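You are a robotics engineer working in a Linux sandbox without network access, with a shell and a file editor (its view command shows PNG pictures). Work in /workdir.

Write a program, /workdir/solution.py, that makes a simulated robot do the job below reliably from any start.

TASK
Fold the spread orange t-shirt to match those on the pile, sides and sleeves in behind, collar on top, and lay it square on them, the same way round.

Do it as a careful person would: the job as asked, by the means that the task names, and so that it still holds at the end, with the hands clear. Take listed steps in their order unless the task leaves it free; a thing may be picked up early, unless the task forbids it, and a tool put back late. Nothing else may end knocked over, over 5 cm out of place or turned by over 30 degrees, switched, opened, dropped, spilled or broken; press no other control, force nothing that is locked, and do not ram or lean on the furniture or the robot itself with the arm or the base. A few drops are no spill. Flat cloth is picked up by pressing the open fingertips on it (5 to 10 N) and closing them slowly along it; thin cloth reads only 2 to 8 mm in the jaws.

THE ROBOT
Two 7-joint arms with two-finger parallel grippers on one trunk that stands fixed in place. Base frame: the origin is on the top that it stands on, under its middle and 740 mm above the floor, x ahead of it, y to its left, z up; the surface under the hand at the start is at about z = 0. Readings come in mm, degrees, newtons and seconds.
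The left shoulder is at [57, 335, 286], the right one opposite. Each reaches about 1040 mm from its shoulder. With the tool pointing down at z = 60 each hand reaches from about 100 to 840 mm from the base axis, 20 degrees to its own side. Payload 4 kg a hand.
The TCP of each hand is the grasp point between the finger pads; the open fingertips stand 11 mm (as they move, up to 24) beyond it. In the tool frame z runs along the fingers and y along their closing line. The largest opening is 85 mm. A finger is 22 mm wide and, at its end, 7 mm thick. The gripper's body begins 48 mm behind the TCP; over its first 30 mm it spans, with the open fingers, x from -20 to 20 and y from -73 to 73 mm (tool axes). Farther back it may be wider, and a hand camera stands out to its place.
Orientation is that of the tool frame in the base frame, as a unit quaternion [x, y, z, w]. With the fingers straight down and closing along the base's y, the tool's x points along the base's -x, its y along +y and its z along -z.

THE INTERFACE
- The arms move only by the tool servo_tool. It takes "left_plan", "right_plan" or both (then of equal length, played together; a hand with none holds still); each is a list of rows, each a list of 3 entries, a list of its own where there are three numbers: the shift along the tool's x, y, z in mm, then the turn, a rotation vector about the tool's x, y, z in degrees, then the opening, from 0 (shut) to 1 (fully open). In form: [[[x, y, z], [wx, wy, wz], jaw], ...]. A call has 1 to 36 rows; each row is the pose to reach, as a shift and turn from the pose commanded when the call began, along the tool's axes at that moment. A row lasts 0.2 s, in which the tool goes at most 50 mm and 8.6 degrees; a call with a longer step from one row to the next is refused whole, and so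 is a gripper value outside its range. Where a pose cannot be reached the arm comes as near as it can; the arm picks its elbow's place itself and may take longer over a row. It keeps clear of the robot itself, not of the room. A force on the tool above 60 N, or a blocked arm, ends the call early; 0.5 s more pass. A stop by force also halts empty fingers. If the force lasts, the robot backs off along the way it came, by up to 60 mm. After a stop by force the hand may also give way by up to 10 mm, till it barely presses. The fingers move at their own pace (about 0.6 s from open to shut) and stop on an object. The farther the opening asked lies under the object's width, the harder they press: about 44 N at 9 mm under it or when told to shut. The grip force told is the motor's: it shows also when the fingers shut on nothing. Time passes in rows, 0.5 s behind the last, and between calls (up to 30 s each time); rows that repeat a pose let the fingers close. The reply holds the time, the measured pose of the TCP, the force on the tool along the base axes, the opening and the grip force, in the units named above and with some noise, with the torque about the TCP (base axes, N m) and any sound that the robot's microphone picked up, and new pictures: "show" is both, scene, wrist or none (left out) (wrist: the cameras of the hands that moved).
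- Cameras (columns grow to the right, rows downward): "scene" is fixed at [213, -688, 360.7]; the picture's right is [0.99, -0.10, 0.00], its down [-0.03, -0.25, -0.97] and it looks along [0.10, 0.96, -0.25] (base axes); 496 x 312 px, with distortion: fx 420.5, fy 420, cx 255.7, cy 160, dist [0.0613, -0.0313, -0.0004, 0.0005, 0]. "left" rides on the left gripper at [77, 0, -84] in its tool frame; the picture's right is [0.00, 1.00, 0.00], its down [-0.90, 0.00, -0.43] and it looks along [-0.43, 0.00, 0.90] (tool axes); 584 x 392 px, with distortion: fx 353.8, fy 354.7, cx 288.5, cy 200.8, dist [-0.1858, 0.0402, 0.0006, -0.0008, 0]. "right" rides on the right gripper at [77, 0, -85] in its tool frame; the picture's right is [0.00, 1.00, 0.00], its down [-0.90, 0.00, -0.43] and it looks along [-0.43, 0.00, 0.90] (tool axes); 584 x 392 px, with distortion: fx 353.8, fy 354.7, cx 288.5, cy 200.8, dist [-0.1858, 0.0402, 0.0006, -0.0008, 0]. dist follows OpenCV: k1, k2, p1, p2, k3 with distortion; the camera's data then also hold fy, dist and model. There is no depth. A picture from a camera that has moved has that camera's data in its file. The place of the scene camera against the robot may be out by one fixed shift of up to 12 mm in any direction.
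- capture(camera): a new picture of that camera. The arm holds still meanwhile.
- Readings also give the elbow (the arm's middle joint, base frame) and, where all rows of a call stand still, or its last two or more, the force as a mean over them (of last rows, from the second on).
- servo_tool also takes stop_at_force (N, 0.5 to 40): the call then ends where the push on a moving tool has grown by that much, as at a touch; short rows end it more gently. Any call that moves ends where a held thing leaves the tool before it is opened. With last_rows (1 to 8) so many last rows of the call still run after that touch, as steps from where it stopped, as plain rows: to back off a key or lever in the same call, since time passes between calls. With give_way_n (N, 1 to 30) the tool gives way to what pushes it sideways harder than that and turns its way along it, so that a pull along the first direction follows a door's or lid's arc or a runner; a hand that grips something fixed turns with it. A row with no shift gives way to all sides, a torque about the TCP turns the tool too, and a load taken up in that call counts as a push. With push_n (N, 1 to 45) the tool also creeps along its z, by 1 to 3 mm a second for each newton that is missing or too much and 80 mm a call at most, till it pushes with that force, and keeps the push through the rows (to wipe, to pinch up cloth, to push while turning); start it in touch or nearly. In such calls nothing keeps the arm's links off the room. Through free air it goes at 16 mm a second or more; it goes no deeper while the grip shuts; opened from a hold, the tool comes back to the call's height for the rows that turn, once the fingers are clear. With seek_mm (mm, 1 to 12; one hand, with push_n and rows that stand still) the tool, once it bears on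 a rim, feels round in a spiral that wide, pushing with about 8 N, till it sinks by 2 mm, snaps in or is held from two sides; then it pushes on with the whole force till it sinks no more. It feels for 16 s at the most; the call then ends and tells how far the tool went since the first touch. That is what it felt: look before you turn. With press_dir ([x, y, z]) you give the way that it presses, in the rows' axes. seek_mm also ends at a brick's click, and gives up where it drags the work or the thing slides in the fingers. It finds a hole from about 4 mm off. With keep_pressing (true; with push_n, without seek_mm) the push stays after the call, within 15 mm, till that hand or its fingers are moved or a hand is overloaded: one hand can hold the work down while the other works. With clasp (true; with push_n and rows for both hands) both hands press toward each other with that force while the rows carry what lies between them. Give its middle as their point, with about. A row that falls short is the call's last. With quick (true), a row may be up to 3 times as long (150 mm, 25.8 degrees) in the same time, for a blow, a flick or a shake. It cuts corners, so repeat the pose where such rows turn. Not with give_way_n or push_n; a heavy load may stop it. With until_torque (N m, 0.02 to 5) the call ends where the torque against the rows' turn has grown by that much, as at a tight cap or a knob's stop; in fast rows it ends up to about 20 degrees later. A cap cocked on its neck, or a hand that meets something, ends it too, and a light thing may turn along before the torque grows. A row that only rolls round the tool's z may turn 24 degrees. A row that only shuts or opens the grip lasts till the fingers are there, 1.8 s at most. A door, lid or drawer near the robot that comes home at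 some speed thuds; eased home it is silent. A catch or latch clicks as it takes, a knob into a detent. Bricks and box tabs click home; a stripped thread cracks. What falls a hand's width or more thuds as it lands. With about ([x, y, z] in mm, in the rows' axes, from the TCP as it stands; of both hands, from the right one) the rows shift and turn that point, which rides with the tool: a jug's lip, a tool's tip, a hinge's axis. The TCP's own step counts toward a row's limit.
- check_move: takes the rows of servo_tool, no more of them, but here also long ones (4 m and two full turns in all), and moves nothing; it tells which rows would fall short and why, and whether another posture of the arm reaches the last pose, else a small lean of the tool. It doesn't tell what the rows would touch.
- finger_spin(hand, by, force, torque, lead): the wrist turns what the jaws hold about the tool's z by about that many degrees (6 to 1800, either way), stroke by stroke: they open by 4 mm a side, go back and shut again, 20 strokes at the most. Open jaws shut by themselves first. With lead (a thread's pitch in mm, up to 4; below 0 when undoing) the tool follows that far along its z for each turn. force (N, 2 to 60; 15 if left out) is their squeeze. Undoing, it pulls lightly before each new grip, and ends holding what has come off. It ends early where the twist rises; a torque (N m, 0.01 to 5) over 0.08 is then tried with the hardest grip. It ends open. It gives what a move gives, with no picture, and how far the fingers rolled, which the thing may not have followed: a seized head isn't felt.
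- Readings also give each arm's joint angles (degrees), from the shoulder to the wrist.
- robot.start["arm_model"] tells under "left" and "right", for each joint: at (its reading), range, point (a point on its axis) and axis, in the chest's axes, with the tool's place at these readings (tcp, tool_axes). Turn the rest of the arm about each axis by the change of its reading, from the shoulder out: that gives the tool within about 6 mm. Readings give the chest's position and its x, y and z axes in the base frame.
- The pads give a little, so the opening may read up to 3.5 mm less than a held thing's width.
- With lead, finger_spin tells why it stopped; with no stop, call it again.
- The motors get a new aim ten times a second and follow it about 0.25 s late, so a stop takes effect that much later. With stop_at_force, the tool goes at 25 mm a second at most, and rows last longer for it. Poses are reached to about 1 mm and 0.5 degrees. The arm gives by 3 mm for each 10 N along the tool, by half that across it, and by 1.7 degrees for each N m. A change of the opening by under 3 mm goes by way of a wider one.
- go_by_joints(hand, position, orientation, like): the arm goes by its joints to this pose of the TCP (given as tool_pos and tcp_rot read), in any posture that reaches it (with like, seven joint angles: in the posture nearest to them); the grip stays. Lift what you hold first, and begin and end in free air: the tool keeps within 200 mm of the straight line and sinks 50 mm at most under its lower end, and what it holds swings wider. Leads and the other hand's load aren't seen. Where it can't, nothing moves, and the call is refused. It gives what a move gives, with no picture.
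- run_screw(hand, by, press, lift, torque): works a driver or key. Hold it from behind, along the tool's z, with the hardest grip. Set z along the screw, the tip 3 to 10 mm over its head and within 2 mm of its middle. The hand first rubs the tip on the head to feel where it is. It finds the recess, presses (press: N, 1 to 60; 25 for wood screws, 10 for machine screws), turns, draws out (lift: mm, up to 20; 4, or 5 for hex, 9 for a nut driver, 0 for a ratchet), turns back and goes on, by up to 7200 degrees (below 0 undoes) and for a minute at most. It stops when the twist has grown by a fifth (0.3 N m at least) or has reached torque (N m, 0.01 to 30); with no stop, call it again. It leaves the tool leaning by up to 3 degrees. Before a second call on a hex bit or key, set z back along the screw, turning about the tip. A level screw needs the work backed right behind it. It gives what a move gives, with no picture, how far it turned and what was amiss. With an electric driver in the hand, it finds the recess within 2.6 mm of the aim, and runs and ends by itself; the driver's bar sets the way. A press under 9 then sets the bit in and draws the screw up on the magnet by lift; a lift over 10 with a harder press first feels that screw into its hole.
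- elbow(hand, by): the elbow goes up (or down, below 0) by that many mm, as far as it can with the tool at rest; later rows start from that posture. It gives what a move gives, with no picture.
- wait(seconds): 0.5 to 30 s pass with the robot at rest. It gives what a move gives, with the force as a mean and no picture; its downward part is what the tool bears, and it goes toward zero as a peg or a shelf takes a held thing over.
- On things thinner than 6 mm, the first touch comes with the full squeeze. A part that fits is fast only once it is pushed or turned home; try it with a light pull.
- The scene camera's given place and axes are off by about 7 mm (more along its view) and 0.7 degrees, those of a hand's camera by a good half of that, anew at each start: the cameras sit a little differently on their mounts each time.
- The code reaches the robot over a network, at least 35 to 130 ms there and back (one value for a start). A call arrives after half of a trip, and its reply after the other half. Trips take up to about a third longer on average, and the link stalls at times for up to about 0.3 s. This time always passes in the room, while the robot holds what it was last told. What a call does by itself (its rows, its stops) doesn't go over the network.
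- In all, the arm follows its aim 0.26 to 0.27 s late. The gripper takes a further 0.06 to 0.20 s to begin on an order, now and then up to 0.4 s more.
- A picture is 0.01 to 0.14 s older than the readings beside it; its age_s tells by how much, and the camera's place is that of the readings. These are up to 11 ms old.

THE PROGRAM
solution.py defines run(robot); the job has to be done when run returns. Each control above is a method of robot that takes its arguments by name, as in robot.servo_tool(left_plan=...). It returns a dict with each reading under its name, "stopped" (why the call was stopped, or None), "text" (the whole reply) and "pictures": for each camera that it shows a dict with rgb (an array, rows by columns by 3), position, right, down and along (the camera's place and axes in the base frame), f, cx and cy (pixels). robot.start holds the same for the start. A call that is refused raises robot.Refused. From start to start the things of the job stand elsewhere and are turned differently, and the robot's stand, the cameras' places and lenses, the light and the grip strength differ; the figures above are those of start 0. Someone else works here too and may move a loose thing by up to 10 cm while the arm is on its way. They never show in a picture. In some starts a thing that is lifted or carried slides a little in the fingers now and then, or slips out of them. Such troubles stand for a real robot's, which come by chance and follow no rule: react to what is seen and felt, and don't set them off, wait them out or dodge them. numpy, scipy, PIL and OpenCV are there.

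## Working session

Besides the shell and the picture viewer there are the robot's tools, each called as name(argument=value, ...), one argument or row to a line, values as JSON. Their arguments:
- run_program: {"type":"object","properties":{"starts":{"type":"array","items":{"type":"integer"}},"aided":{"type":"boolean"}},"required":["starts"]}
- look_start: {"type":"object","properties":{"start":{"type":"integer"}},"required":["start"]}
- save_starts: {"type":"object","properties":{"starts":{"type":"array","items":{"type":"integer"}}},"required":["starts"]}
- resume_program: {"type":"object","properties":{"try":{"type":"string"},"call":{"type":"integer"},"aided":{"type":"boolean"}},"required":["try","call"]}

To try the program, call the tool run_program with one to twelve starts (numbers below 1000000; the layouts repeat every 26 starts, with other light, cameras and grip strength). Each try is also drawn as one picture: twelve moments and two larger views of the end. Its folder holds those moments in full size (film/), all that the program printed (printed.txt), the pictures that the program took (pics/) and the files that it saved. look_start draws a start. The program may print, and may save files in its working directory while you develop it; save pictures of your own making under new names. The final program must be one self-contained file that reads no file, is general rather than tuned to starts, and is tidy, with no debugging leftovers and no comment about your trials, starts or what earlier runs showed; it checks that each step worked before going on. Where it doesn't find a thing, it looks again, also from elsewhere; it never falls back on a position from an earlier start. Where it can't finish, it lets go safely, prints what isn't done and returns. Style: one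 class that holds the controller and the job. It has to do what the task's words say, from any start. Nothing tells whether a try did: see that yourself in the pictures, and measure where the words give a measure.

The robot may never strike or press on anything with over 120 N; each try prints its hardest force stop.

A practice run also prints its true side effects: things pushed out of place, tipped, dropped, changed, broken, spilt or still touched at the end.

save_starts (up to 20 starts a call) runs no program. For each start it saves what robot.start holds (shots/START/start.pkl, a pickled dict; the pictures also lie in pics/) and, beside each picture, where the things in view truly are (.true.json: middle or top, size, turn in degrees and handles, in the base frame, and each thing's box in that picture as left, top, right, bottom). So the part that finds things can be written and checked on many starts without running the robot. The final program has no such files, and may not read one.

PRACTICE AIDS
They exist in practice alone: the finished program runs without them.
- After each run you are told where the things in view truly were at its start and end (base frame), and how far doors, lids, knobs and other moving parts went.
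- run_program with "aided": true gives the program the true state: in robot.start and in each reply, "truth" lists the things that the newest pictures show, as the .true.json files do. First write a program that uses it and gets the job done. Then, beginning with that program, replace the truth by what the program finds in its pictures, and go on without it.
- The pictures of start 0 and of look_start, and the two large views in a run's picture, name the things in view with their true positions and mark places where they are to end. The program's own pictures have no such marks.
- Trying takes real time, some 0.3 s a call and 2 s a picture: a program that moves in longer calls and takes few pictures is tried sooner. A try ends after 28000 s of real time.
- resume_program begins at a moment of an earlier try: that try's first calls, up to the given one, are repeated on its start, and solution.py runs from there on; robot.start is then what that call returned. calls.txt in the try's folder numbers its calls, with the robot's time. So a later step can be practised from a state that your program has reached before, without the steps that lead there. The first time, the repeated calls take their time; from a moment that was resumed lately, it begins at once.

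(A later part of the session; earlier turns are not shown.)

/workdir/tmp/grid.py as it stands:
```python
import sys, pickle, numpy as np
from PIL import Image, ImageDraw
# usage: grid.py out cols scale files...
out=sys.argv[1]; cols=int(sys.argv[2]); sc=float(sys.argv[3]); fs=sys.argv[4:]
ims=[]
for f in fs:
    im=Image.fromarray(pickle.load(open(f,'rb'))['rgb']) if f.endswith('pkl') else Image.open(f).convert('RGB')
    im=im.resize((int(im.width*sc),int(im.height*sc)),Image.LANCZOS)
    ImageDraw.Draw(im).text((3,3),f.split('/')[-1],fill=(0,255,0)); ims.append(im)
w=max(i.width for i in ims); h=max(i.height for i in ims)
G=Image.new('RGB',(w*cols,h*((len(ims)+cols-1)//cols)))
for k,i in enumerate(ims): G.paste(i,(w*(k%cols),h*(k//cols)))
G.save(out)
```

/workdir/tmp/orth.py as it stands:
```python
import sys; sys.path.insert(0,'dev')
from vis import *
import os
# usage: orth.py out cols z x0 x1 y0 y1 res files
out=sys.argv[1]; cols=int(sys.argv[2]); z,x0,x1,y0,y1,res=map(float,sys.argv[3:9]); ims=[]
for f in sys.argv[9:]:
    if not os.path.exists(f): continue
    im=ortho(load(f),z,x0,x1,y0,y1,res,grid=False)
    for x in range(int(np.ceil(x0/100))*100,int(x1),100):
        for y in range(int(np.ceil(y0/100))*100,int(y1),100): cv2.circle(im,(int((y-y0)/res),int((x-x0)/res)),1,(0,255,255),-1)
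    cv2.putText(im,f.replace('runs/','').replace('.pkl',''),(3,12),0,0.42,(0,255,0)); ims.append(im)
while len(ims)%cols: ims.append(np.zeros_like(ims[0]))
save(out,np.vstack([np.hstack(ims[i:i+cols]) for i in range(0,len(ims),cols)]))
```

run_program(
  starts=[1,27,53,79,105,131,157,183,209,235,261,287],
  aided=true,
)

```text
start 1: the program ran to its end; ended at 181 s after 91 calls; force stops 0; side effects: none; picture: runs/010_start1/film.png
truly, at the start (base frame, mm): orange t-shirt middle [328.0, -4.0, 2.0]; folded orange t-shirt middle [301.0, 366.0, 31.0], turned 59.0 degrees; marker pack middle [470.0, -425.0, 10.0], turned -180.0 degrees; folded orange t-shirt middle [308.0, 368.0, 10.0], turned 56.0 degrees; mini eraser middle [320.0, -425.0, 10.0], turned 176.0 degrees; brown mailer right inner wall middle [445.0, -521.0, 2.0], turned to 0.0 degrees (shut 90.0, open 0.0); brown mailer right wall top middle [445.0, -555.0, 2.0], turned to 0.0 degrees (shut 90.0, open 0.0)
truly, at the end (base frame, mm): orange t-shirt middle [310.0, 329.0, 39.0]; marker pack middle [470.0, -425.0, 10.0], turned -180.0 degrees; mini eraser middle [320.0, -425.0, 10.0], turned 176.0 degrees; brown mailer right inner wall middle [445.0, -521.0, 2.0], turned to 0.0 degrees (shut 90.0, open 0.0); magnet pack middle [215.0, -425.0, 9.0], turned -177.0 degrees; folded orange t-shirt middle [342.0, 423.0, 31.0], turned 62.0 degrees; folded orange t-shirt middle [329.0, 396.0, 10.0], turned 57.0 degrees; brown mailer right wall top middle [445.0, -555.0, 2.0], turned to 0.0 degrees (shut 90.0, open 0.0); brown mailer right outer wall middle [445.0, -590.0, 2.0], turned to 0.0 degrees (shut 90.0, open 0.0); brown mailer right back ear middle [354.0, -597.0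, 2.0], turned to 0.0 degrees (shut 90.0, open 0.0); brown mailer right front ear middle [537.0, -597.0, 2.0], turned to -0.0 degrees (shut 90.0, open 0.0); brown mailer right lid wing middle [260.0, -609.0, 2.0], turned to 0.0 degrees (shut 90.0, open 0.0)
truly, parts that move: brown mailer right inner wall turns from 90 (shut) to 0 (open) degrees: 0 at the start, 0 to 0 on the way, 0 at the end; brown mailer right wall top turns from 90 (shut) to 0 (open) degrees: 0 at the start, 0 to 0 on the way, 0 at the end; brown mailer right back ear turns from 90 (shut) to 0 (open) degrees: 0 at the start, 0 to 0 on the way, 0 at the end; brown mailer right outer wall turns from 90 (shut) to 0 (open) degrees: 0 at the start, 0 to 0 on the way, 0 at the end; brown mailer right front ear turns from 90 (shut) to 0 (open) degrees: -0 at the start, -0 to -0 on the way, -0 at the end; brown mailer right lid wing turns from 90 (shut) to 0 (open) degrees: 0 at the start, 0 to 0 on the way, 0 at the end

start 27: the program ran to its end; ended at 187 s after 93 calls; force stops 0; side effects: none; picture: runs/010_start27/film.png
truly, at the start (base frame, mm): orange t-shirt middle [328.0, -4.0, 2.0]; marker pack middle [470.0, -425.0, 10.0], turned -180.0 degrees; folded orange t-shirt middle [301.0, 366.0, 31.0], turned 59.0 degrees; folded orange t-shirt middle [308.0, 368.0, 10.0], turned 56.0 degrees; mini eraser middle [320.0, -425.0, 10.0], turned 176.0 degrees; brown mailer right inner wall middle [445.0, -521.0, 2.0], turned to 0.0 degrees (shut 90.0, open 0.0); brown mailer right wall top middle [445.0, -555.0, 2.0], turned to 0.0 degrees (shut 90.0, open 0.0); magnet pack middle [215.0, -425.0, 9.0], turned -177.0 degrees; brown mailer right outer wall middle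 [445.0, -590.0, 2.0], turned to 0.0 degrees (shut 90.0, open 0.0)
truly, at the end (base frame, mm): orange t-shirt middle [268.0, 288.0, 32.0]; marker pack middle [470.0, -425.0, 10.0], turned -180.0 degrees; mini eraser middle [320.0, -425.0, 10.0], turned 176.0 degrees; folded orange t-shirt middle [318.0, 391.0, 31.0], turned 50.0 degrees; brown mailer right inner wall middle [445.0, -521.0, 2.0], turned to 0.0 degrees (shut 90.0, open 0.0); magnet pack middle [215.0, -425.0, 9.0], turned -177.0 degrees; folded orange t-shirt middle [317.0, 382.0, 10.0], turned 52.0 degrees; brown mailer right wall top middle [445.0, -555.0, 2.0], turned to 0.0 degrees (shut 90.0, open 0.0); brown mailer right outer wall middle [445.0, -590.0, 2.0], turned to 0.0 degrees (shut 90.0, open 0.0); brown mailer right back ear middle [354.0, -597.0, 2.0], turned to 0.0 degrees (shut 90.0, open 0.0); brown mailer right front ear middle [537.0, -597.0, 2.0], turned to -0.0 degrees (shut 90.0, open 0.0); brown mailer right lid wing middle [260.0, -609.0, 2.0], turned to 0.0 degrees (shut 90.0, open 0.0)
truly, parts that move: brown mailer right inner wall turns from 90 (shut) to 0 (open) degrees: 0 at the start, 0 to 0 on the way, 0 at the end; brown mailer right wall top turns from 90 (shut) to 0 (open) degrees: 0 at the start, 0 to 0 on the way, 0 at the end; brown mailer right outer wall turns from 90 (shut) to 0 (open) degrees: 0 at the start, 0 to 0 on the way, 0 at the end; brown mailer right front ear turns from 90 (shut) to 0 (open) degrees: -0 at the start, -0 to -0 on the way, -0 at the end; brown mailer right back ear turns from 90 (shut) to 0 (open) degrees: 0 at the start, 0 to 0 on the way, 0 at the end; brown mailer right lid wing turns from 90 (shut) to 0 (open) degrees: 0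 at the start, 0 to 0 on the way, 0 at the end

start 53: the program ran to its end; ended at 182 s after 92 calls; force stops 0; side effects: none; picture: runs/010_start53/film.png
truly, at the start (base frame, mm): orange t-shirt middle [328.0, -4.0, 2.0]; marker pack middle [470.0, -425.0, 10.0], turned -180.0 degrees; mini eraser middle [320.0, -425.0, 10.0], turned 176.0 degrees; folded orange t-shirt middle [301.0, 366.0, 31.0], turned 59.0 degrees; brown mailer right inner wall middle [445.0, -521.0, 2.0], turned to 0.0 degrees (shut 90.0, open 0.0); folded orange t-shirt middle [308.0, 368.0, 10.0], turned 56.0 degrees; brown mailer right wall top middle [445.0, -555.0, 2.0], turned to 0.0 degrees (shut 90.0, open 0.0); magnet pack middle [215.0, -425.0, 9.0], turned -177.0 degrees; brown mailer right outer wall middle [445.0, -590.0, 2.0], turned to 0.0 degrees (shut 90.0, open 0.0)
truly, at the end (base frame, mm): orange t-shirt middle [330.0, 324.0, 53.0]; marker pack middle [470.0, -425.0, 10.0], turned -180.0 degrees; mini eraser middle [320.0, -425.0, 10.0], turned 176.0 degrees; folded orange t-shirt middle [306.0, 348.0, 31.0], turned 61.0 degrees; brown mailer right inner wall middle [445.0, -521.0, 2.0], turned to 0.0 degrees (shut 90.0, open 0.0); magnet pack middle [215.0, -425.0, 9.0], turned -177.0 degrees; folded orange t-shirt middle [313.0, 350.0, 10.0], turned 58.0 degrees; brown mailer right wall top middle [445.0, -555.0, 2.0], turned to 0.0 degrees (shut 90.0, open 0.0); brown mailer right outer wall middle [445.0, -590.0, 2.0], turned to 0.0 degrees (shut 90.0, open 0.0); brown mailer right back ear middle [354.0, -597.0, 2.0], turned to 0.0 degrees (shut 90.0, open 0.0); brown mailer right front ear middle [537.0, -597.0, 2.0], turned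 to -0.0 degrees (shut 90.0, open 0.0); brown mailer right lid wing middle [260.0, -609.0, 2.0], turned to 0.0 degrees (shut 90.0, open 0.0)
truly, parts that move: brown mailer right inner wall turns from 90 (shut) to 0 (open) degrees: 0 at the start, 0 to 0 on the way, 0 at the end; brown mailer right wall top turns from 90 (shut) to 0 (open) degrees: 0 at the start, 0 to 0 on the way, 0 at the end; brown mailer right outer wall turns from 90 (shut) to 0 (open) degrees: 0 at the start, 0 to 0 on the way, 0 at the end; brown mailer right lid wing turns from 90 (shut) to 0 (open) degrees: 0 at the start, 0 to 0 on the way, 0 at the end; brown mailer right back ear turns from 90 (shut) to 0 (open) degrees: 0 at the start, 0 to 0 on the way, 0 at the end; brown mailer right front ear turns from 90 (shut) to 0 (open) degrees: -0 at the start, -0 to -0 on the way, -0 at the end

start 79: the program ran to its end; ended at 183 s after 91 calls; force stops 0; side effects: none; picture: runs/010_start79/film.png
truly, at the start (base frame, mm): orange t-shirt middle [328.0, -4.0, 2.0]; marker pack middle [470.0, -425.0, 10.0], turned -180.0 degrees; mini eraser middle [320.0, -425.0, 10.0], turned 176.0 degrees; folded orange t-shirt middle [301.0, 366.0, 31.0], turned 59.0 degrees; folded orange t-shirt middle [308.0, 368.0, 10.0], turned 56.0 degrees; brown mailer right inner wall middle [445.0, -521.0, 2.0], turned to 0.0 degrees (shut 90.0, open 0.0); brown mailer right wall top middle [445.0, -555.0, 2.0], turned to 0.0 degrees (shut 90.0, open 0.0); brown mailer right outer wall middle [445.0, -590.0, 2.0], turned to 0.0 degrees (shut 90.0, open 0.0); brown mailer right front ear middle [537.0, -598.0, 2.0], turned to -0.0 degrees (shut 90.0, open 0.0); brown mailer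 right back ear middle [353.0, -598.0, 2.0], turned to 0.0 degrees (shut 90.0, open 0.0)
truly, at the end (base frame, mm): orange t-shirt middle [332.0, 331.0, 52.0]; marker pack middle [470.0, -425.0, 10.0], turned -180.0 degrees; mini eraser middle [320.0, -425.0, 10.0], turned 176.0 degrees; folded orange t-shirt middle [306.0, 373.0, 31.0], turned 60.0 degrees; brown mailer right inner wall middle [445.0, -521.0, 2.0], turned to 0.0 degrees (shut 90.0, open 0.0); magnet pack middle [215.0, -425.0, 9.0], turned -177.0 degrees; folded orange t-shirt middle [311.0, 372.0, 10.0], turned 57.0 degrees; brown mailer right wall top middle [445.0, -555.0, 2.0], turned to 0.0 degrees (shut 90.0, open 0.0); brown mailer right outer wall middle [445.0, -590.0, 2.0], turned to 0.0 degrees (shut 90.0, open 0.0); brown mailer right back ear middle [353.0, -598.0, 2.0], turned to 0.0 degrees (shut 90.0, open 0.0); brown mailer right front ear middle [537.0, -598.0, 2.0], turned to -0.0 degrees (shut 90.0, open 0.0); brown mailer right lid wing middle [260.0, -610.0, 2.0], turned to 0.0 degrees (shut 90.0, open 0.0)
truly, parts that move: brown mailer right inner wall turns from 90 (shut) to 0 (open) degrees: 0 at the start, 0 to 0 on the way, 0 at the end; brown mailer right wall top turns from 90 (shut) to 0 (open) degrees: 0 at the start, 0 to 0 on the way, 0 at the end; brown mailer right outer wall turns from 90 (shut) to 0 (open) degrees: 0 at the start, 0 to 0 on the way, 0 at the end; brown mailer right front ear turns from 90 (shut) to 0 (open) degrees: -0 at the start, -0 to -0 on the way, -0 at the end; brown mailer right back ear turns from 90 (shut) to 0 (open) degrees: 0 at the start, 0 to 0 on the way, 0 at the end; brown mailer right lid wing turns from 90 (shut) to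 0 (open) degrees: 0 at the start, 0 to 0 on the way, 0 at the end

start 105: the program ran to its end; ended at 190 s after 92 calls; force stops 0; side effects: none; picture: runs/010_start105/film.png
truly, at the start (base frame, mm): orange t-shirt middle [328.0, -4.0, 2.0]; marker pack middle [470.0, -425.0, 10.0], turned -180.0 degrees; mini eraser middle [320.0, -425.0, 10.0], turned 176.0 degrees; folded orange t-shirt middle [301.0, 366.0, 31.0], turned 59.0 degrees; folded orange t-shirt middle [308.0, 368.0, 10.0], turned 56.0 degrees; brown mailer right inner wall middle [445.0, -521.0, 2.0], turned to 0.0 degrees (shut 90.0, open 0.0); brown mailer right wall top middle [445.0, -555.0, 2.0], turned to 0.0 degrees (shut 90.0, open 0.0); magnet pack middle [215.0, -425.0, 9.0], turned -177.0 degrees; brown mailer right outer wall middle [445.0, -590.0, 2.0], turned to 0.0 degrees (shut 90.0, open 0.0); brown mailer right front ear middle [537.0, -597.0, 2.0], turned to -0.0 degrees (shut 90.0, open 0.0); brown mailer right back ear middle [354.0, -597.0, 2.0], turned to 0.0 degrees (shut 90.0, open 0.0)
truly, at the end (base frame, mm): orange t-shirt middle [307.0, 332.0, 48.0]; marker pack middle [470.0, -425.0, 10.0], turned -180.0 degrees; mini eraser middle [320.0, -425.0, 10.0], turned 176.0 degrees; folded orange t-shirt middle [325.0, 400.0, 31.0], turned 60.0 degrees; brown mailer right inner wall middle [445.0, -521.0, 2.0], turned to 0.0 degrees (shut 90.0, open 0.0); magnet pack middle [215.0, -425.0, 9.0], turned -177.0 degrees; folded orange t-shirt middle [321.0, 386.0, 10.0], turned 56.0 degrees; brown mailer right wall top middle [445.0, -555.0, 2.0], turned to 0.0 degrees (shut 90.0, open 0.0); brown mailer right outer wall middle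 [445.0, -590.0, 2.0], turned to 0.0 degrees (shut 90.0, open 0.0); brown mailer right back ear middle [354.0, -597.0, 2.0], turned to 0.0 degrees (shut 90.0, open 0.0); brown mailer right front ear middle [537.0, -597.0, 2.0], turned to -0.0 degrees (shut 90.0, open 0.0); brown mailer right lid wing middle [260.0, -609.0, 2.0], turned to 0.0 degrees (shut 90.0, open 0.0)
truly, parts that move: brown mailer right inner wall turns from 90 (shut) to 0 (open) degrees: 0 at the start, 0 to 0 on the way, 0 at the end; brown mailer right wall top turns from 90 (shut) to 0 (open) degrees: 0 at the start, 0 to 0 on the way, 0 at the end; brown mailer right outer wall turns from 90 (shut) to 0 (open) degrees: 0 at the start, 0 to 0 on the way, 0 at the end; brown mailer right front ear turns from 90 (shut) to 0 (open) degrees: -0 at the start, -0 to -0 on the way, -0 at the end; brown mailer right back ear turns from 90 (shut) to 0 (open) degrees: 0 at the start, 0 to 0 on the way, 0 at the end; brown mailer right lid wing turns from 90 (shut) to 0 (open) degrees: 0 at the start, 0 to 0 on the way, 0 at the end

start 131: the program ran to its end; ended at 188 s after 91 calls; force stops 0; side effects: none; picture: runs/010_start131/film.png
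truly, at the start (base frame, mm): orange t-shirt middle [328.0, -4.0, 2.0]; marker pack middle [470.0, -425.0, 10.0], turned -180.0 degrees; mini eraser middle [320.0, -425.0, 10.0], turned 176.0 degrees; brown mailer right inner wall middle [445.0, -521.0, 2.0], turned to 0.0 degrees (shut 90.0, open 0.0); brown mailer right wall top middle [445.0, -555.0, 2.0], turned to 0.0 degrees (shut 90.0, open 0.0); magnet pack middle [215.0, -425.0, 9.0], turned -177.0 degrees; folded orange t-shirt middle [301.0, 366.0, 31.0], turned 59.0 degrees; folded orange t-shirt middle [308.0, 368.0, 10.0], turned 56.0 degrees; brown mailer right outer wall middle [445.0, -590.0, 2.0], turned to 0.0 degrees (shut 90.0, open 0.0); brown mailer right front ear middle [537.0, -598.0, 2.0], turned to -0.0 degrees (shut 90.0, open 0.0)
truly, at the end (base frame, mm): orange t-shirt middle [318.0, 330.0, 38.0]; marker pack middle [470.0, -425.0, 10.0], turned -180.0 degrees; mini eraser middle [320.0, -425.0, 10.0], turned 176.0 degrees; brown mailer right inner wall middle [445.0, -521.0, 2.0], turned to 0.0 degrees (shut 90.0, open 0.0); magnet pack middle [215.0, -425.0, 9.0], turned -177.0 degrees; folded orange t-shirt middle [350.0, 431.0, 31.0], turned 61.0 degrees; folded orange t-shirt middle [337.0, 402.0, 10.0], turned 57.0 degrees; brown mailer right wall top middle [445.0, -555.0, 2.0], turned to 0.0 degrees (shut 90.0, open 0.0); brown mailer right outer wall middle [445.0, -590.0, 2.0], turned to 0.0 degrees (shut 90.0, open 0.0); brown mailer right back ear middle [353.0, -598.0, 2.0], turned to 0.0 degrees (shut 90.0, open 0.0); brown mailer right front ear middle [537.0, -598.0, 2.0], turned to -0.0 degrees (shut 90.0, open 0.0); brown mailer right lid wing middle [260.0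, -610.0, 2.0], turned to 0.0 degrees (shut 90.0, open 0.0)
truly, parts that move: brown mailer right inner wall turns from 90 (shut) to 0 (open) degrees: 0 at the start, 0 to 0 on the way, 0 at the end; brown mailer right wall top turns from 90 (shut) to 0 (open) degrees: 0 at the start, 0 to 0 on the way, 0 at the end; brown mailer right outer wall turns from 90 (shut) to 0 (open) degrees: 0 at the start, 0 to 0 on the way, 0 at the end; brown mailer right front ear turns from 90 (shut) to 0 (open) degrees: -0 at the start, -0 to -0 on the way, -0 at the end; brown mailer right back ear turns from 90 (shut) to 0 (open) degrees: 0 at the start, 0 to 0 on the way, 0 at the end; brown mailer right lid wing turns from 90 (shut) to 0 (open) degrees: 0 at the start, 0 to 0 on the way, 0 at the end

start 157: the program ran to its end; ended at 169 s after 83 calls; force stops 0; side effects: none; picture: runs/010_start157/film.png
truly, at the start (base frame, mm): orange t-shirt middle [328.0, -4.0, 2.0]; marker pack middle [470.0, -425.0, 10.0], turned -180.0 degrees; mini eraser middle [320.0, -425.0, 10.0], turned 176.0 degrees; folded orange t-shirt middle [301.0, 366.0, 31.0], turned 59.0 degrees; folded orange t-shirt middle [308.0, 368.0, 10.0], turned 56.0 degrees; magnet pack middle [215.0, -425.0, 9.0], turned -177.0 degrees; brown mailer right inner wall middle [445.0, -521.0, 2.0], turned to 0.0 degrees (shut 90.0, open 0.0); brown mailer right wall top middle [445.0, -555.0, 2.0], turned to 0.0 degrees (shut 90.0, open 0.0)
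truly, at the end (base frame, mm): orange t-shirt middle [153.0, 159.0, 9.0]; marker pack middle [470.0, -425.0, 10.0], turned -180.0 degrees; mini eraser middle [320.0, -425.0, 10.0], turned 176.0 degrees; folded orange t-shirt middle [279.0, 357.0, 31.0], turned 52.0 degrees; brown mailer right inner wall middle [445.0, -521.0, 2.0], turned to 0.0 degrees (shut 90.0, open 0.0); magnet pack middle [215.0, -425.0, 9.0], turned -177.0 degrees; folded orange t-shirt middle [294.0, 361.0, 10.0], turned 51.0 degrees; brown mailer right wall top middle [445.0, -555.0, 2.0], turned to 0.0 degrees (shut 90.0, open 0.0); brown mailer right outer wall middle [445.0, -590.0, 2.0], turned to 0.0 degrees (shut 90.0, open 0.0); brown mailer right back ear middle [354.0, -597.0, 2.0], turned to 0.0 degrees (shut 90.0, open 0.0); brown mailer right front ear middle [537.0, -597.0, 2.0], turned to -0.0 degrees (shut 90.0, open 0.0); brown mailer right lid wing middle [260.0, -609.0, 2.0], turned to 0.0 degrees (shut 90.0, open 0.0)
truly, parts that move: brown mailer right inner wall turns from 90 (shut) to 0 (open) degrees: 0 at the start, 0 to 0 on the way, 0 at the end; brown mailer right wall top turns from 90 (shut) to 0 (open) degrees: 0 at the start, 0 to 0 on the way, 0 at the end; brown mailer right back ear turns from 90 (shut) to 0 (open) degrees: 0 at the start, 0 to 0 on the way, 0 at the end; brown mailer right outer wall turns from 90 (shut) to 0 (open) degrees: 0 at the start, 0 to 0 on the way, 0 at the end; brown mailer right front ear turns from 90 (shut) to 0 (open) degrees: -0 at the start, -0 to -0 on the way, -0 at the end; brown mailer right lid wing turns from 90 (shut) to 0 (open) degrees: 0 at the start, 0 to 0 on the way, 0 at the end

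start 183: the program ran to its end; ended at 180 s after 82 calls; force stops 0; side effects: none; picture: runs/010_start183/film.png
truly, at the start (base frame, mm): orange t-shirt middle [328.0, -4.0, 2.0]; marker pack middle [470.0, -425.0, 10.0], turned -180.0 degrees; folded orange t-shirt middle [301.0, 366.0, 31.0], turned 59.0 degrees; folded orange t-shirt middle [308.0, 368.0, 10.0], turned 56.0 degrees; mini eraser middle [320.0, -425.0, 10.0], turned 176.0 degrees; brown mailer right inner wall middle [445.0, -521.0, 2.0], turned to 0.0 degrees (shut 90.0, open 0.0); brown mailer right wall top middle [445.0, -555.0, 2.0], turned to 0.0 degrees (shut 90.0, open 0.0); magnet pack middle [215.0, -425.0, 9.0], turned -177.0 degrees
truly, at the end (base frame, mm): orange t-shirt middle [160.0, 146.0, 11.0]; marker pack middle [470.0, -425.0, 10.0], turned -180.0 degrees; mini eraser middle [320.0, -425.0, 10.0], turned 176.0 degrees; folded orange t-shirt middle [292.0, 354.0, 31.0], turned 58.0 degrees; brown mailer right inner wall middle [445.0, -521.0, 2.0], turned to 0.0 degrees (shut 90.0, open 0.0); magnet pack middle [215.0, -425.0, 9.0], turned -177.0 degrees; folded orange t-shirt middle [301.0, 358.0, 10.0], turned 55.0 degrees; brown mailer right wall top middle [445.0, -555.0, 2.0], turned to 0.0 degrees (shut 90.0, open 0.0); brown mailer right outer wall middle [445.0, -590.0, 2.0], turned to 0.0 degrees (shut 90.0, open 0.0); brown mailer right back ear middle [354.0, -597.0, 2.0], turned to 0.0 degrees (shut 90.0, open 0.0); brown mailer right front ear middle [537.0, -597.0, 2.0], turned to -0.0 degrees (shut 90.0, open 0.0); brown mailer right lid wing middle [260.0, -609.0, 2.0], turned to 0.0 degrees (shut 90.0, open 0.0)
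truly, parts that move: brown mailer right inner wall turns from 90 (shut) to 0 (open) degrees: 0 at the start, 0 to 0 on the way, 0 at the end; brown mailer right wall top turns from 90 (shut) to 0 (open) degrees: 0 at the start, 0 to 0 on the way, 0 at the end; brown mailer right lid wing turns from 90 (shut) to 0 (open) degrees: 0 at the start, 0 to 0 on the way, 0 at the end; brown mailer right back ear turns from 90 (shut) to 0 (open) degrees: 0 at the start, 0 to 0 on the way, 0 at the end; brown mailer right outer wall turns from 90 (shut) to 0 (open) degrees: 0 at the start, 0 to 0 on the way, 0 at the end; brown mailer right front ear turns from 90 (shut) to 0 (open) degrees: -0 at the start, -0 to -0 on the way, -0 at the end

start 209: the program ran to its end; ended at 164 s after 81 calls; force stops 1, the hardest at 60 N; side effects: none; picture: runs/010_start209/film.png
truly, at the start (base frame, mm): orange t-shirt middle [328.0, -4.0, 2.0]; marker pack middle [470.0, -425.0, 10.0], turned -180.0 degrees; mini eraser middle [320.0, -425.0, 10.0], turned 176.0 degrees; folded orange t-shirt middle [301.0, 366.0, 31.0], turned 59.0 degrees; brown mailer right inner wall middle [445.0, -521.0, 2.0], turned to 0.0 degrees (shut 90.0, open 0.0); folded orange t-shirt middle [308.0, 368.0, 10.0], turned 56.0 degrees; brown mailer right wall top middle [445.0, -555.0, 2.0], turned to 0.0 degrees (shut 90.0, open 0.0); magnet pack middle [215.0, -425.0, 9.0], turned -177.0 degrees; brown mailer right outer wall middle [445.0, -590.0, 2.0], turned to 0.0 degrees (shut 90.0, open 0.0); brown mailer right front ear middle [537.0, -598.0, 2.0], turned to -0.0 degrees (shut 90.0, open 0.0)
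truly, at the end (base frame, mm): orange t-shirt middle [163.0, 147.0, 10.0]; marker pack middle [470.0, -425.0, 10.0], turned -180.0 degrees; mini eraser middle [320.0, -425.0, 10.0], turned 176.0 degrees; folded orange t-shirt middle [300.0, 360.0, 31.0], turned 45.0 degrees; brown mailer right inner wall middle [445.0, -521.0, 2.0], turned to 0.0 degrees (shut 90.0, open 0.0); magnet pack middle [215.0, -425.0, 9.0], turned -177.0 degrees; folded orange t-shirt middle [311.0, 363.0, 10.0], turned 42.0 degrees; brown mailer right wall top middle [445.0, -555.0, 2.0], turned to 0.0 degrees (shut 90.0, open 0.0); brown mailer right outer wall middle [445.0, -590.0, 2.0], turned to 0.0 degrees (shut 90.0, open 0.0); brown mailer right back ear middle [353.0, -598.0, 2.0], turned to 0.0 degrees (shut 90.0, open 0.0); brown mailer right front ear middle [537.0, -598.0, 2.0], turned to -0.0 degrees (shut 90.0, open 0.0); brown mailer right lid wing middle [260.0, -610.0, 2.0], turned to 0.0 degrees (shut 90.0, open 0.0)
truly, parts that move: brown mailer right inner wall turns from 90 (shut) to 0 (open) degrees: 0 at the start, 0 to 0 on the way, 0 at the end; brown mailer right wall top turns from 90 (shut) to 0 (open) degrees: 0 at the start, 0 to 0 on the way, 0 at the end; brown mailer right outer wall turns from 90 (shut) to 0 (open) degrees: 0 at the start, 0 to 0 on the way, 0 at the end; brown mailer right front ear turns from 90 (shut) to 0 (open) degrees: -0 at the start, -0 to -0 on the way, -0 at the end; brown mailer right back ear turns from 90 (shut) to 0 (open) degrees: 0 at the start, 0 to 0 on the way, 0 at the end; brown mailer right lid wing turns from 90 (shut) to 0 (open) degrees: 0 at the start, 0 to 0 on the way, 0 at the end

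start 235: the program ran to its end; ended at 136 s after 66 calls; force stops 0; side effects: none; picture: runs/010_start235/film.png
truly, at the start (base frame, mm): orange t-shirt middle [328.0, -4.0, 2.0]; marker pack middle [470.0, -425.0, 10.0], turned -180.0 degrees; mini eraser middle [320.0, -425.0, 10.0], turned 176.0 degrees; folded orange t-shirt middle [301.0, 366.0, 31.0], turned 59.0 degrees; folded orange t-shirt middle [308.0, 368.0, 10.0], turned 56.0 degrees; brown mailer right inner wall middle [445.0, -521.0, 2.0], turned to 0.0 degrees (shut 90.0, open 0.0); brown mailer right wall top middle [445.0, -555.0, 2.0], turned to 0.0 degrees (shut 90.0, open 0.0); magnet pack middle [215.0, -425.0, 9.0], turned -177.0 degrees
truly, at the end (base frame, mm): orange t-shirt middle [303.0, 339.0, 44.0]; marker pack middle [470.0, -425.0, 10.0], turned -180.0 degrees; mini eraser middle [320.0, -425.0, 10.0], turned 176.0 degrees; folded orange t-shirt middle [302.0, 360.0, 31.0], turned 58.0 degrees; brown mailer right inner wall middle [445.0, -521.0, 2.0], turned to 0.0 degrees (shut 90.0, open 0.0); magnet pack middle [215.0, -425.0, 9.0], turned -177.0 degrees; folded orange t-shirt middle [310.0, 362.0, 10.0], turned 55.0 degrees; brown mailer right wall top middle [445.0, -555.0, 2.0], turned to 0.0 degrees (shut 90.0, open 0.0); brown mailer right outer wall middle [445.0, -590.0, 2.0], turned to 0.0 degrees (shut 90.0, open 0.0); brown mailer right back ear middle [353.0, -598.0, 2.0], turned to 0.0 degrees (shut 90.0, open 0.0); brown mailer right front ear middle [537.0, -598.0, 2.0], turned to -0.0 degrees (shut 90.0, open 0.0); brown mailer right lid wing middle [260.0, -610.0, 2.0], turned to 0.0 degrees (shut 90.0, open 0.0)
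truly, parts that move: brown mailer right inner wall turns from 90 (shut) to 0 (open) degrees: 0 at the start, 0 to 0 on the way, 0 at the end; brown mailer right wall top turns from 90 (shut) to 0 (open) degrees: 0 at the start, 0 to 0 on the way, 0 at the end; brown mailer right lid wing turns from 90 (shut) to 0 (open) degrees: 0 at the start, 0 to 0 on the way, 0 at the end; brown mailer right back ear turns from 90 (shut) to 0 (open) degrees: 0 at the start, 0 to 0 on the way, 0 at the end; brown mailer right outer wall turns from 90 (shut) to 0 (open) degrees: 0 at the start, 0 to 0 on the way, 0 at the end; brown mailer right front ear turns from 90 (shut) to 0 (open) degrees: -0 at the start, -0 to -0 on the way, -0 at the end

start 261: the program ran to its end; ended at 200 s after 91 calls; force stops 0; side effects: none; picture: runs/010_start261/film.png
truly, at the start (base frame, mm): orange t-shirt middle [328.0, -4.0, 2.0]; marker pack middle [470.0, -425.0, 10.0], turned -180.0 degrees; folded orange t-shirt middle [301.0, 366.0, 31.0], turned 59.0 degrees; mini eraser middle [320.0, -425.0, 10.0], turned 176.0 degrees; folded orange t-shirt middle [308.0, 368.0, 10.0], turned 56.0 degrees; brown mailer right inner wall middle [445.0, -521.0, 2.0], turned to 0.0 degrees (shut 90.0, open 0.0); brown mailer right wall top middle [445.0, -555.0, 2.0], turned to 0.0 degrees (shut 90.0, open 0.0); magnet pack middle [215.0, -425.0, 9.0], turned -177.0 degrees; brown mailer right outer wall middle [445.0, -590.0, 2.0], turned to 0.0 degrees (shut 90.0, open 0.0); brown mailer right front ear middle [537.0, -597.0, 2.0], turned to -0.0 degrees (shut 90.0, open 0.0)
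truly, at the end (base frame, mm): orange t-shirt middle [336.0, 319.0, 44.0]; marker pack middle [470.0, -425.0, 10.0], turned -180.0 degrees; mini eraser middle [320.0, -425.0, 10.0], turned 176.0 degrees; folded orange t-shirt middle [301.0, 366.0, 31.0], turned 59.0 degrees; brown mailer right inner wall middle [445.0, -521.0, 2.0], turned to 0.0 degrees (shut 90.0, open 0.0); magnet pack middle [215.0, -425.0, 9.0], turned -177.0 degrees; folded orange t-shirt middle [308.0, 368.0, 10.0], turned 56.0 degrees; brown mailer right wall top middle [445.0, -555.0, 2.0], turned to 0.0 degrees (shut 90.0, open 0.0); brown mailer right outer wall middle [445.0, -590.0, 2.0], turned to 0.0 degrees (shut 90.0, open 0.0); brown mailer right back ear middle [354.0, -597.0, 2.0], turned to 0.0 degrees (shut 90.0, open 0.0); brown mailer right front ear middle [537.0, -597.0, 2.0], turned to -0.0 degrees (shut 90.0, open 0.0); brown mailer right lid wing middle [260.0, -609.0, 2.0], turned to 0.0 degrees (shut 90.0, open 0.0)
truly, parts that move: brown mailer right inner wall turns from 90 (shut) to 0 (open) degrees: 0 at the start, 0 to 0 on the way, 0 at the end; brown mailer right wall top turns from 90 (shut) to 0 (open) degrees: 0 at the start, 0 to 0 on the way, 0 at the end; brown mailer right outer wall turns from 90 (shut) to 0 (open) degrees: 0 at the start, 0 to 0 on the way, 0 at the end; brown mailer right front ear turns from 90 (shut) to 0 (open) degrees: -0 at the start, -0 to -0 on the way, -0 at the end; brown mailer right lid wing turns from 90 (shut) to 0 (open) degrees: 0 at the start, 0 to 0 on the way, 0 at the end; brown mailer right back ear turns from 90 (shut) to 0 (open) degrees: 0 at the start, 0 to 0 on the way, 0 at the end

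start 287: the program ran to its end; ended at 185 s after 95 calls; force stops 0; side effects: none; picture: runs/010_start287/film.png
truly, at the start (base frame, mm): orange t-shirt middle [328.0, -4.0, 2.0]; marker pack middle [470.0, -425.0, 10.0], turned -180.0 degrees; mini eraser middle [320.0, -425.0, 10.0], turned 176.0 degrees; brown mailer right inner wall middle [445.0, -521.0, 2.0], turned to 0.0 degrees (shut 90.0, open 0.0); folded orange t-shirt middle [301.0, 366.0, 31.0], turned 59.0 degrees; folded orange t-shirt middle [308.0, 368.0, 10.0], turned 56.0 degrees; brown mailer right wall top middle [445.0, -555.0, 2.0], turned to 0.0 degrees (shut 90.0, open 0.0); magnet pack middle [215.0, -425.0, 9.0], turned -177.0 degrees; brown mailer right outer wall middle [445.0, -590.0, 2.0], turned to 0.0 degrees (shut 90.0, open 0.0); brown mailer right front ear middle [537.0, -597.0, 2.0], turned to -0.0 degrees (shut 90.0, open 0.0); brown mailer right back ear middle [354.0, -597.0, 2.0], turned to 0.0 degrees (shut 90.0, open 0.0)
truly, at the end (base frame, mm): orange t-shirt middle [181.0, 131.0, 10.0]; marker pack middle [470.0, -425.0, 10.0], turned -180.0 degrees; mini eraser middle [320.0, -425.0, 10.0], turned 176.0 degrees; folded orange t-shirt middle [290.0, 364.0, 31.0], turned 55.0 degrees; brown mailer right inner wall middle [445.0, -521.0, 2.0], turned to 0.0 degrees (shut 90.0, open 0.0); magnet pack middle [215.0, -425.0, 9.0], turned -177.0 degrees; folded orange t-shirt middle [300.0, 365.0, 10.0], turned 54.0 degrees; brown mailer right wall top middle [445.0, -555.0, 2.0], turned to 0.0 degrees (shut 90.0, open 0.0); brown mailer right outer wall middle [445.0, -590.0, 2.0], turned to 0.0 degrees (shut 90.0, open 0.0); brown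 mailer right back ear middle [354.0, -597.0, 2.0], turned to 0.0 degrees (shut 90.0, open 0.0); brown mailer right front ear middle [537.0, -597.0, 2.0], turned to -0.0 degrees (shut 90.0, open 0.0); brown mailer right lid wing middle [260.0, -609.0, 2.0], turned to 0.0 degrees (shut 90.0, open 0.0)
truly, parts that move: brown mailer right inner wall turns from 90 (shut) to 0 (open) degrees: 0 at the start, 0 to 0 on the way, 0 at the end; brown mailer right wall top turns from 90 (shut) to 0 (open) degrees: 0 at the start, 0 to 0 on the way, 0 at the end; brown mailer right outer wall turns from 90 (shut) to 0 (open) degrees: 0 at the start, 0 to 0 on the way, 0 at the end; brown mailer right front ear turns from 90 (shut) to 0 (open) degrees: -0 at the start, -0 to -0 on the way, -0 at the end; brown mailer right back ear turns from 90 (shut) to 0 (open) degrees: 0 at the start, 0 to 0 on the way, 0 at the end; brown mailer right lid wing turns from 90 (shut) to 0 (open) degrees: 0 at the start, 0 to 0 on the way, 0 at the end
```

```bash
cd /workdir; S="1 27 53 79 105 131 157 183 209 235 261 287"; python3 tmp/orth.py tmp/a.png 6 10 100 620 -200 200 2 $(for s in $S; do echo runs/010_start$s/p_turned_left.pkl; done) $(for s in $S; do echo runs/010_start$s/p_bundle_left.pkl; done); python3 tmp/orth.py tmp/b.png 6 48 110 490 130 560 1.7 $(for s in $S; do echo runs/010_start$s/p_placed_left.pkl; done) $(for s in $S; do echo runs/010_start$s/p_fix1_left.pkl; done); for s in $S; do echo $s $(grep -A1 -E "^\[(T|E) shut|^\[T3" runs/010_start$s/log.txt | grep -o " w [0-9.]* gf [0-9.]*") $(grep -c OFF runs/010_start$s/log.txt) $(grep "BOX turned" runs/010_start$s/log.txt | cut -c11-50); done
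```

```text
1 w 8.3 gf 20.1 w 7.9 gf 19.2 0 [309. -23.] [-44. 381.7 194.1] [([325. 2 [344. -6.] [-17.7 379.6 193.3] [([356
27 w 4.2 gf 25.5 w 3.9 gf 25.5 2 [283. -19.] [ 89.4 238.6 307.4] [([309. 2 [330. -3.] [ 27. 248.6 279.2] [([337
53 w 6.0 gf 15.0 w 6.0 gf 15.0 0 [320. -27.] [-40.7 373.9 193.6] [([326. 2 [346. -11.] [-14.4 378.3 191. ] [([351
79 w 7.3 gf 25.0 w 7.1 gf 25.3 0 [305. -29.] [-44.5 351.3 198.4] [([315. 2 [347. -4.] [-11.7 350.7 189.2] [([351
105 w 5.0 gf 23.9 w 3.8 gf 40.1 0 [306. -31.] [-41.4 362.3 198.7] [([320. 2 [345. -3.] [ -9.5 356.9 197.5] [([354
131 w 7.4 gf 23.9 w 7.4 gf 23.1 0 [312. -18.] [-45.5 368.1 206.4] [([324. 2 [346. -7.] [-15.5 356.5 205.8] [([354
157 w 0.0 gf 28.5 w 0.0 gf 31.2 3 [316. -30.] [ 25.9 191.1 355.6] [([322. 2 [350. -9.] [-14. 176.4 331.6] [([343
183 w 0.0 gf 28.2 w 0.0 gf 28.9 1 [313. -25.] [-48.7 347.2 198.7] [([319. 2 [347. -3.] [-10. 339.8 193. ] [([348
209 w 0.2 gf 0.1 w 0.2 gf 0.0 0 [303. -27.] [-46.5 348.2 204.8] [([311. 2 [348. -5.] [-10.8 349.8 195.5] [([350
235 w 10.1 gf 20.5 0
261 w 7.5 gf 19.5 w 7.2 gf 18.2 0 [300. -22.] [-38.7 381.4 192.9] [([320. 2 [338. -14.] [-17.5 364.9 196.5] [([357
287 w 0.0 gf 19.8 w 0.0 gf 24.3 5 [308. -20.] [ 55.9 196.7 371.1] [([321. 2 [332. -10.] [ 28.4 188.7 384.2] [([346
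```

View /workdir/tmp/a.png

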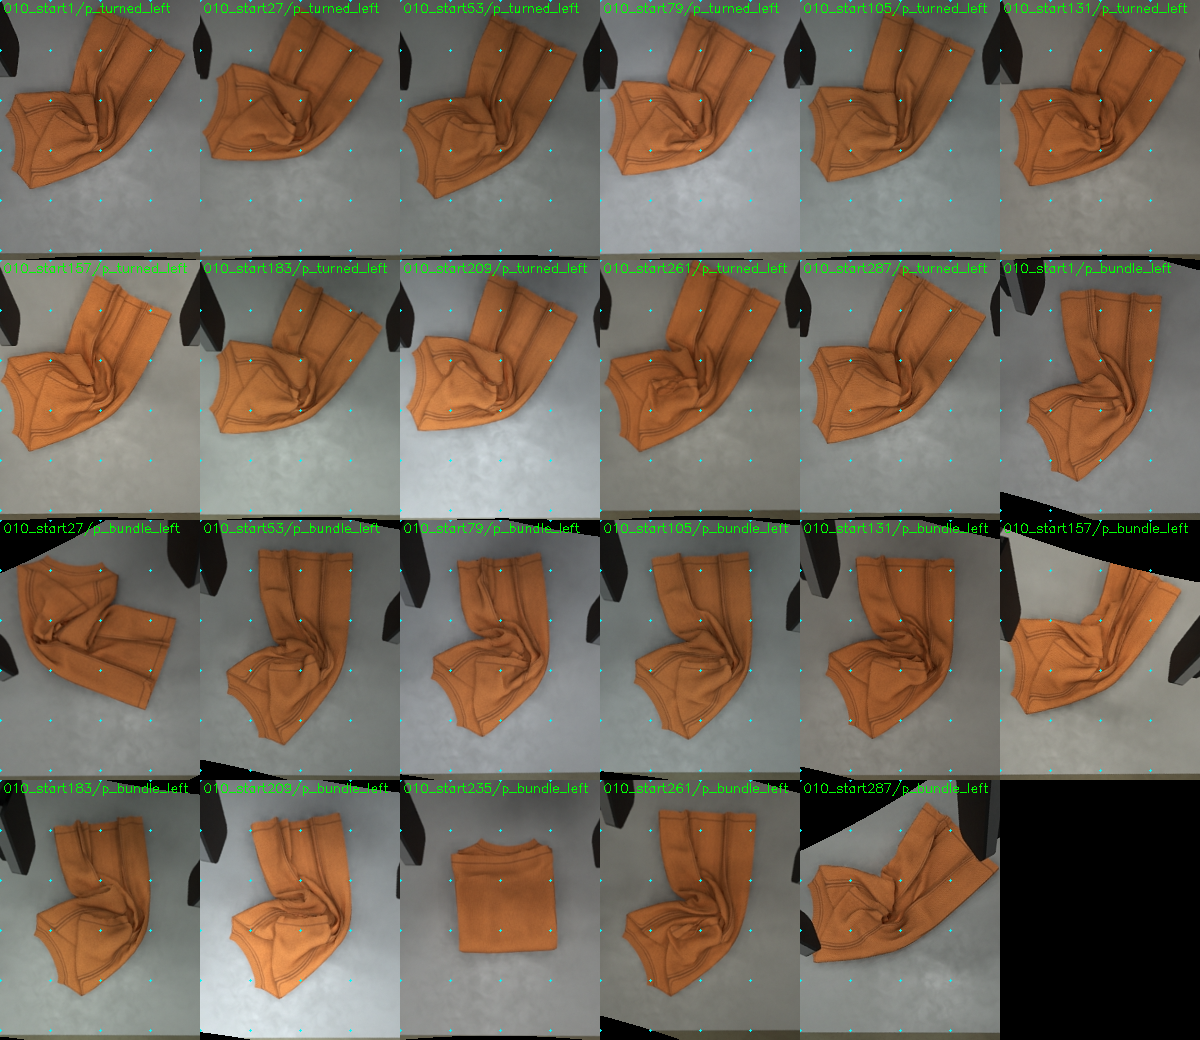

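View /workdir/tmp/b.png

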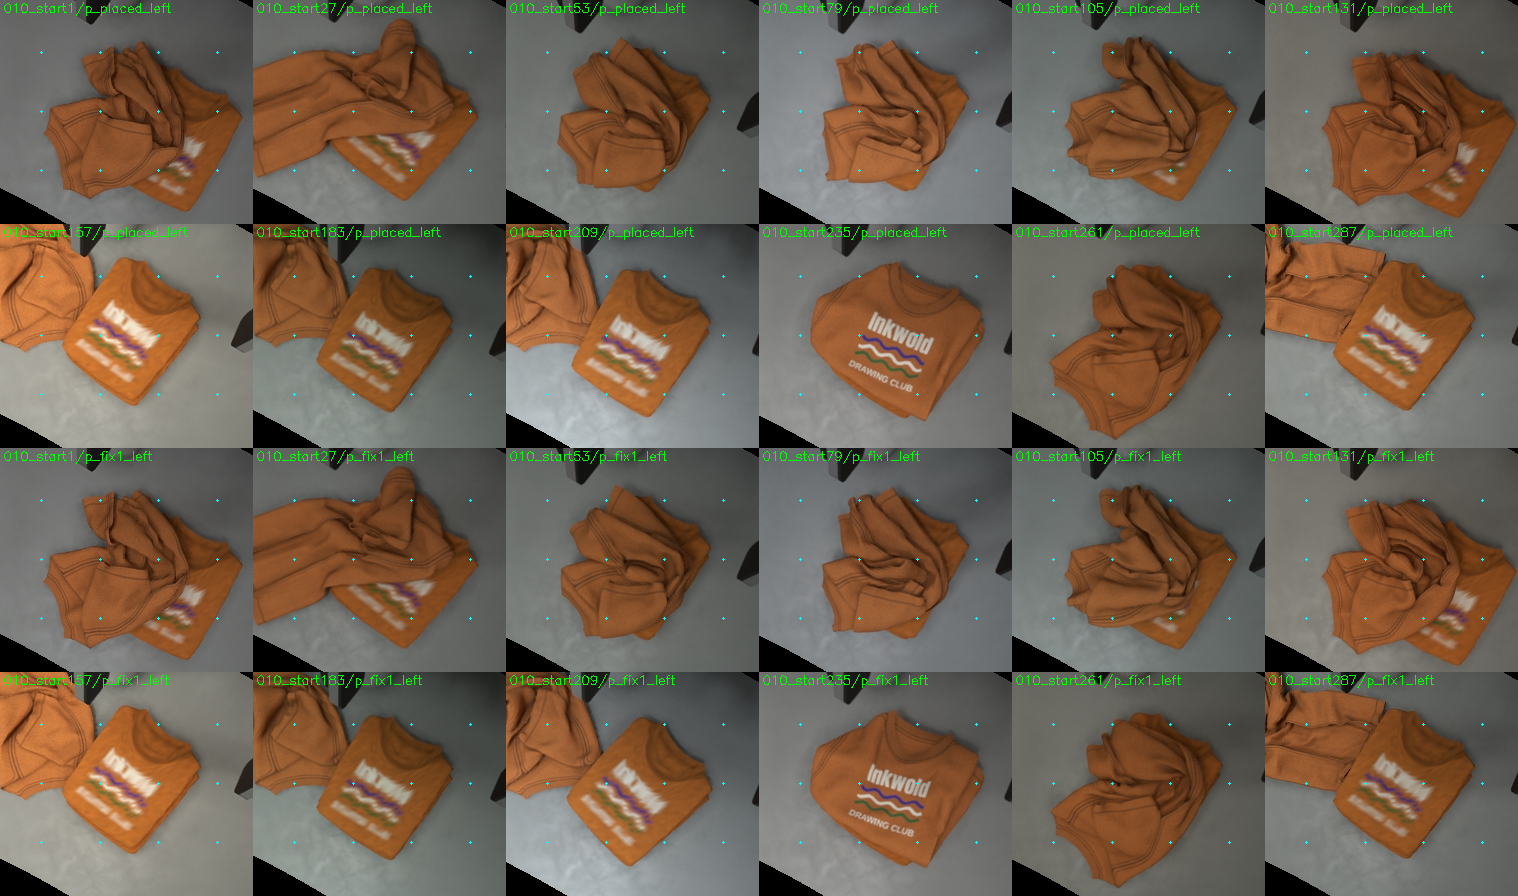

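```bash
cd /workdir; R=runs/010_start235; python3 tmp/grid.py tmp/a.png 3 1 $R/p_{T1,T2,T3}_scene.pkl $R/p_placed_{left,scene}.pkl $R/p_fix2_left.pkl; grep -E "BOX" $R/log.txt | cut -c1-260; cat $R/calls.txt | tr '\n' ';' | sed 's/ s servo_tool//g'
```

```text
BOX strip [346.   3.] [ -0.8 436.  191.3] [([328.0, -2.0, 7.0], [[133.0, 88.0, 4.0], [136.0, -93.0, 10.0], [557.0, -100.0, 4.0], [561.0, 89.0, 2.0]], 30.0)]
BOX bundle [336.  10.] [  4.3 214.9 196.2] [([339.0, 4.0, 12.0], [[233.0, 96.0, 10.0], [236.0, -92.0, 8.0], [438.0, -85.0, 6.0], [431.0, 104.0, 8.0]], 39.0)]
BOX placed [300. 362.] [-47.5 226.8 246. ] [([298.0, 354.0, 45.0], [[167.0, 325.0, 14.0], [295.0, 203.0, 7.0], [435.0, 407.0, 56.0], [285.0, 514.0, 32.0]], 79.0)]
BOX fix1 [300. 363.] [-47.6 227.2 244.2] [([298.0, 353.0, 45.0], [[167.0, 323.0, 15.0], [300.0, 203.0, 6.0], [433.0, 408.0, 58.0], [284.0, 513.0, 32.0]], 79.0)]
BOX fix2 [303. 354.] [-45.8 225.4 243.2] [([303.0, 339.0, 44.0], [[168.0, 315.0, 13.0], [303.0, 193.0, 14.0], [438.0, 392.0, 58.0], [291.0, 504.0, 42.0]], 78.0)]
1 4.8;2 5.8;3 9.1;4 9.9;5 11.6;6 13.2;7 18.8;8 23.1;9 25.9;10 27.9;11 30.5;12 33.1;13 34.1;14 35.7;15 37.3;16 39.0;17 43.2;18 45.9;19 49.2;20 50.0;21 51.6;22 52.5;23 56.4;24 58.6;25 59.6;26 61.2;27 63.0;28 64.7;29 70.4;30 73.6;31 75.8;32 76.6;33 78.8;34 79.7;35 82.0;36 82.8;37 85.7;38 88.6;39 90.2;40 93.6;41 95.7;42 99.8;43 102.3;44 103.1;45 104.9;46 105.7;47 107.8;48 109.4;49 111.0;50 112.7;51 114.3;52 116.1;53 117.5;54 118.4;55 120.1;56 121.0;57 123.2;58 124.9;59 126.5;60 128.1;61 129.7;62 131.3;63 132.8;64 133.6;65 135.1;66 136.0;
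```

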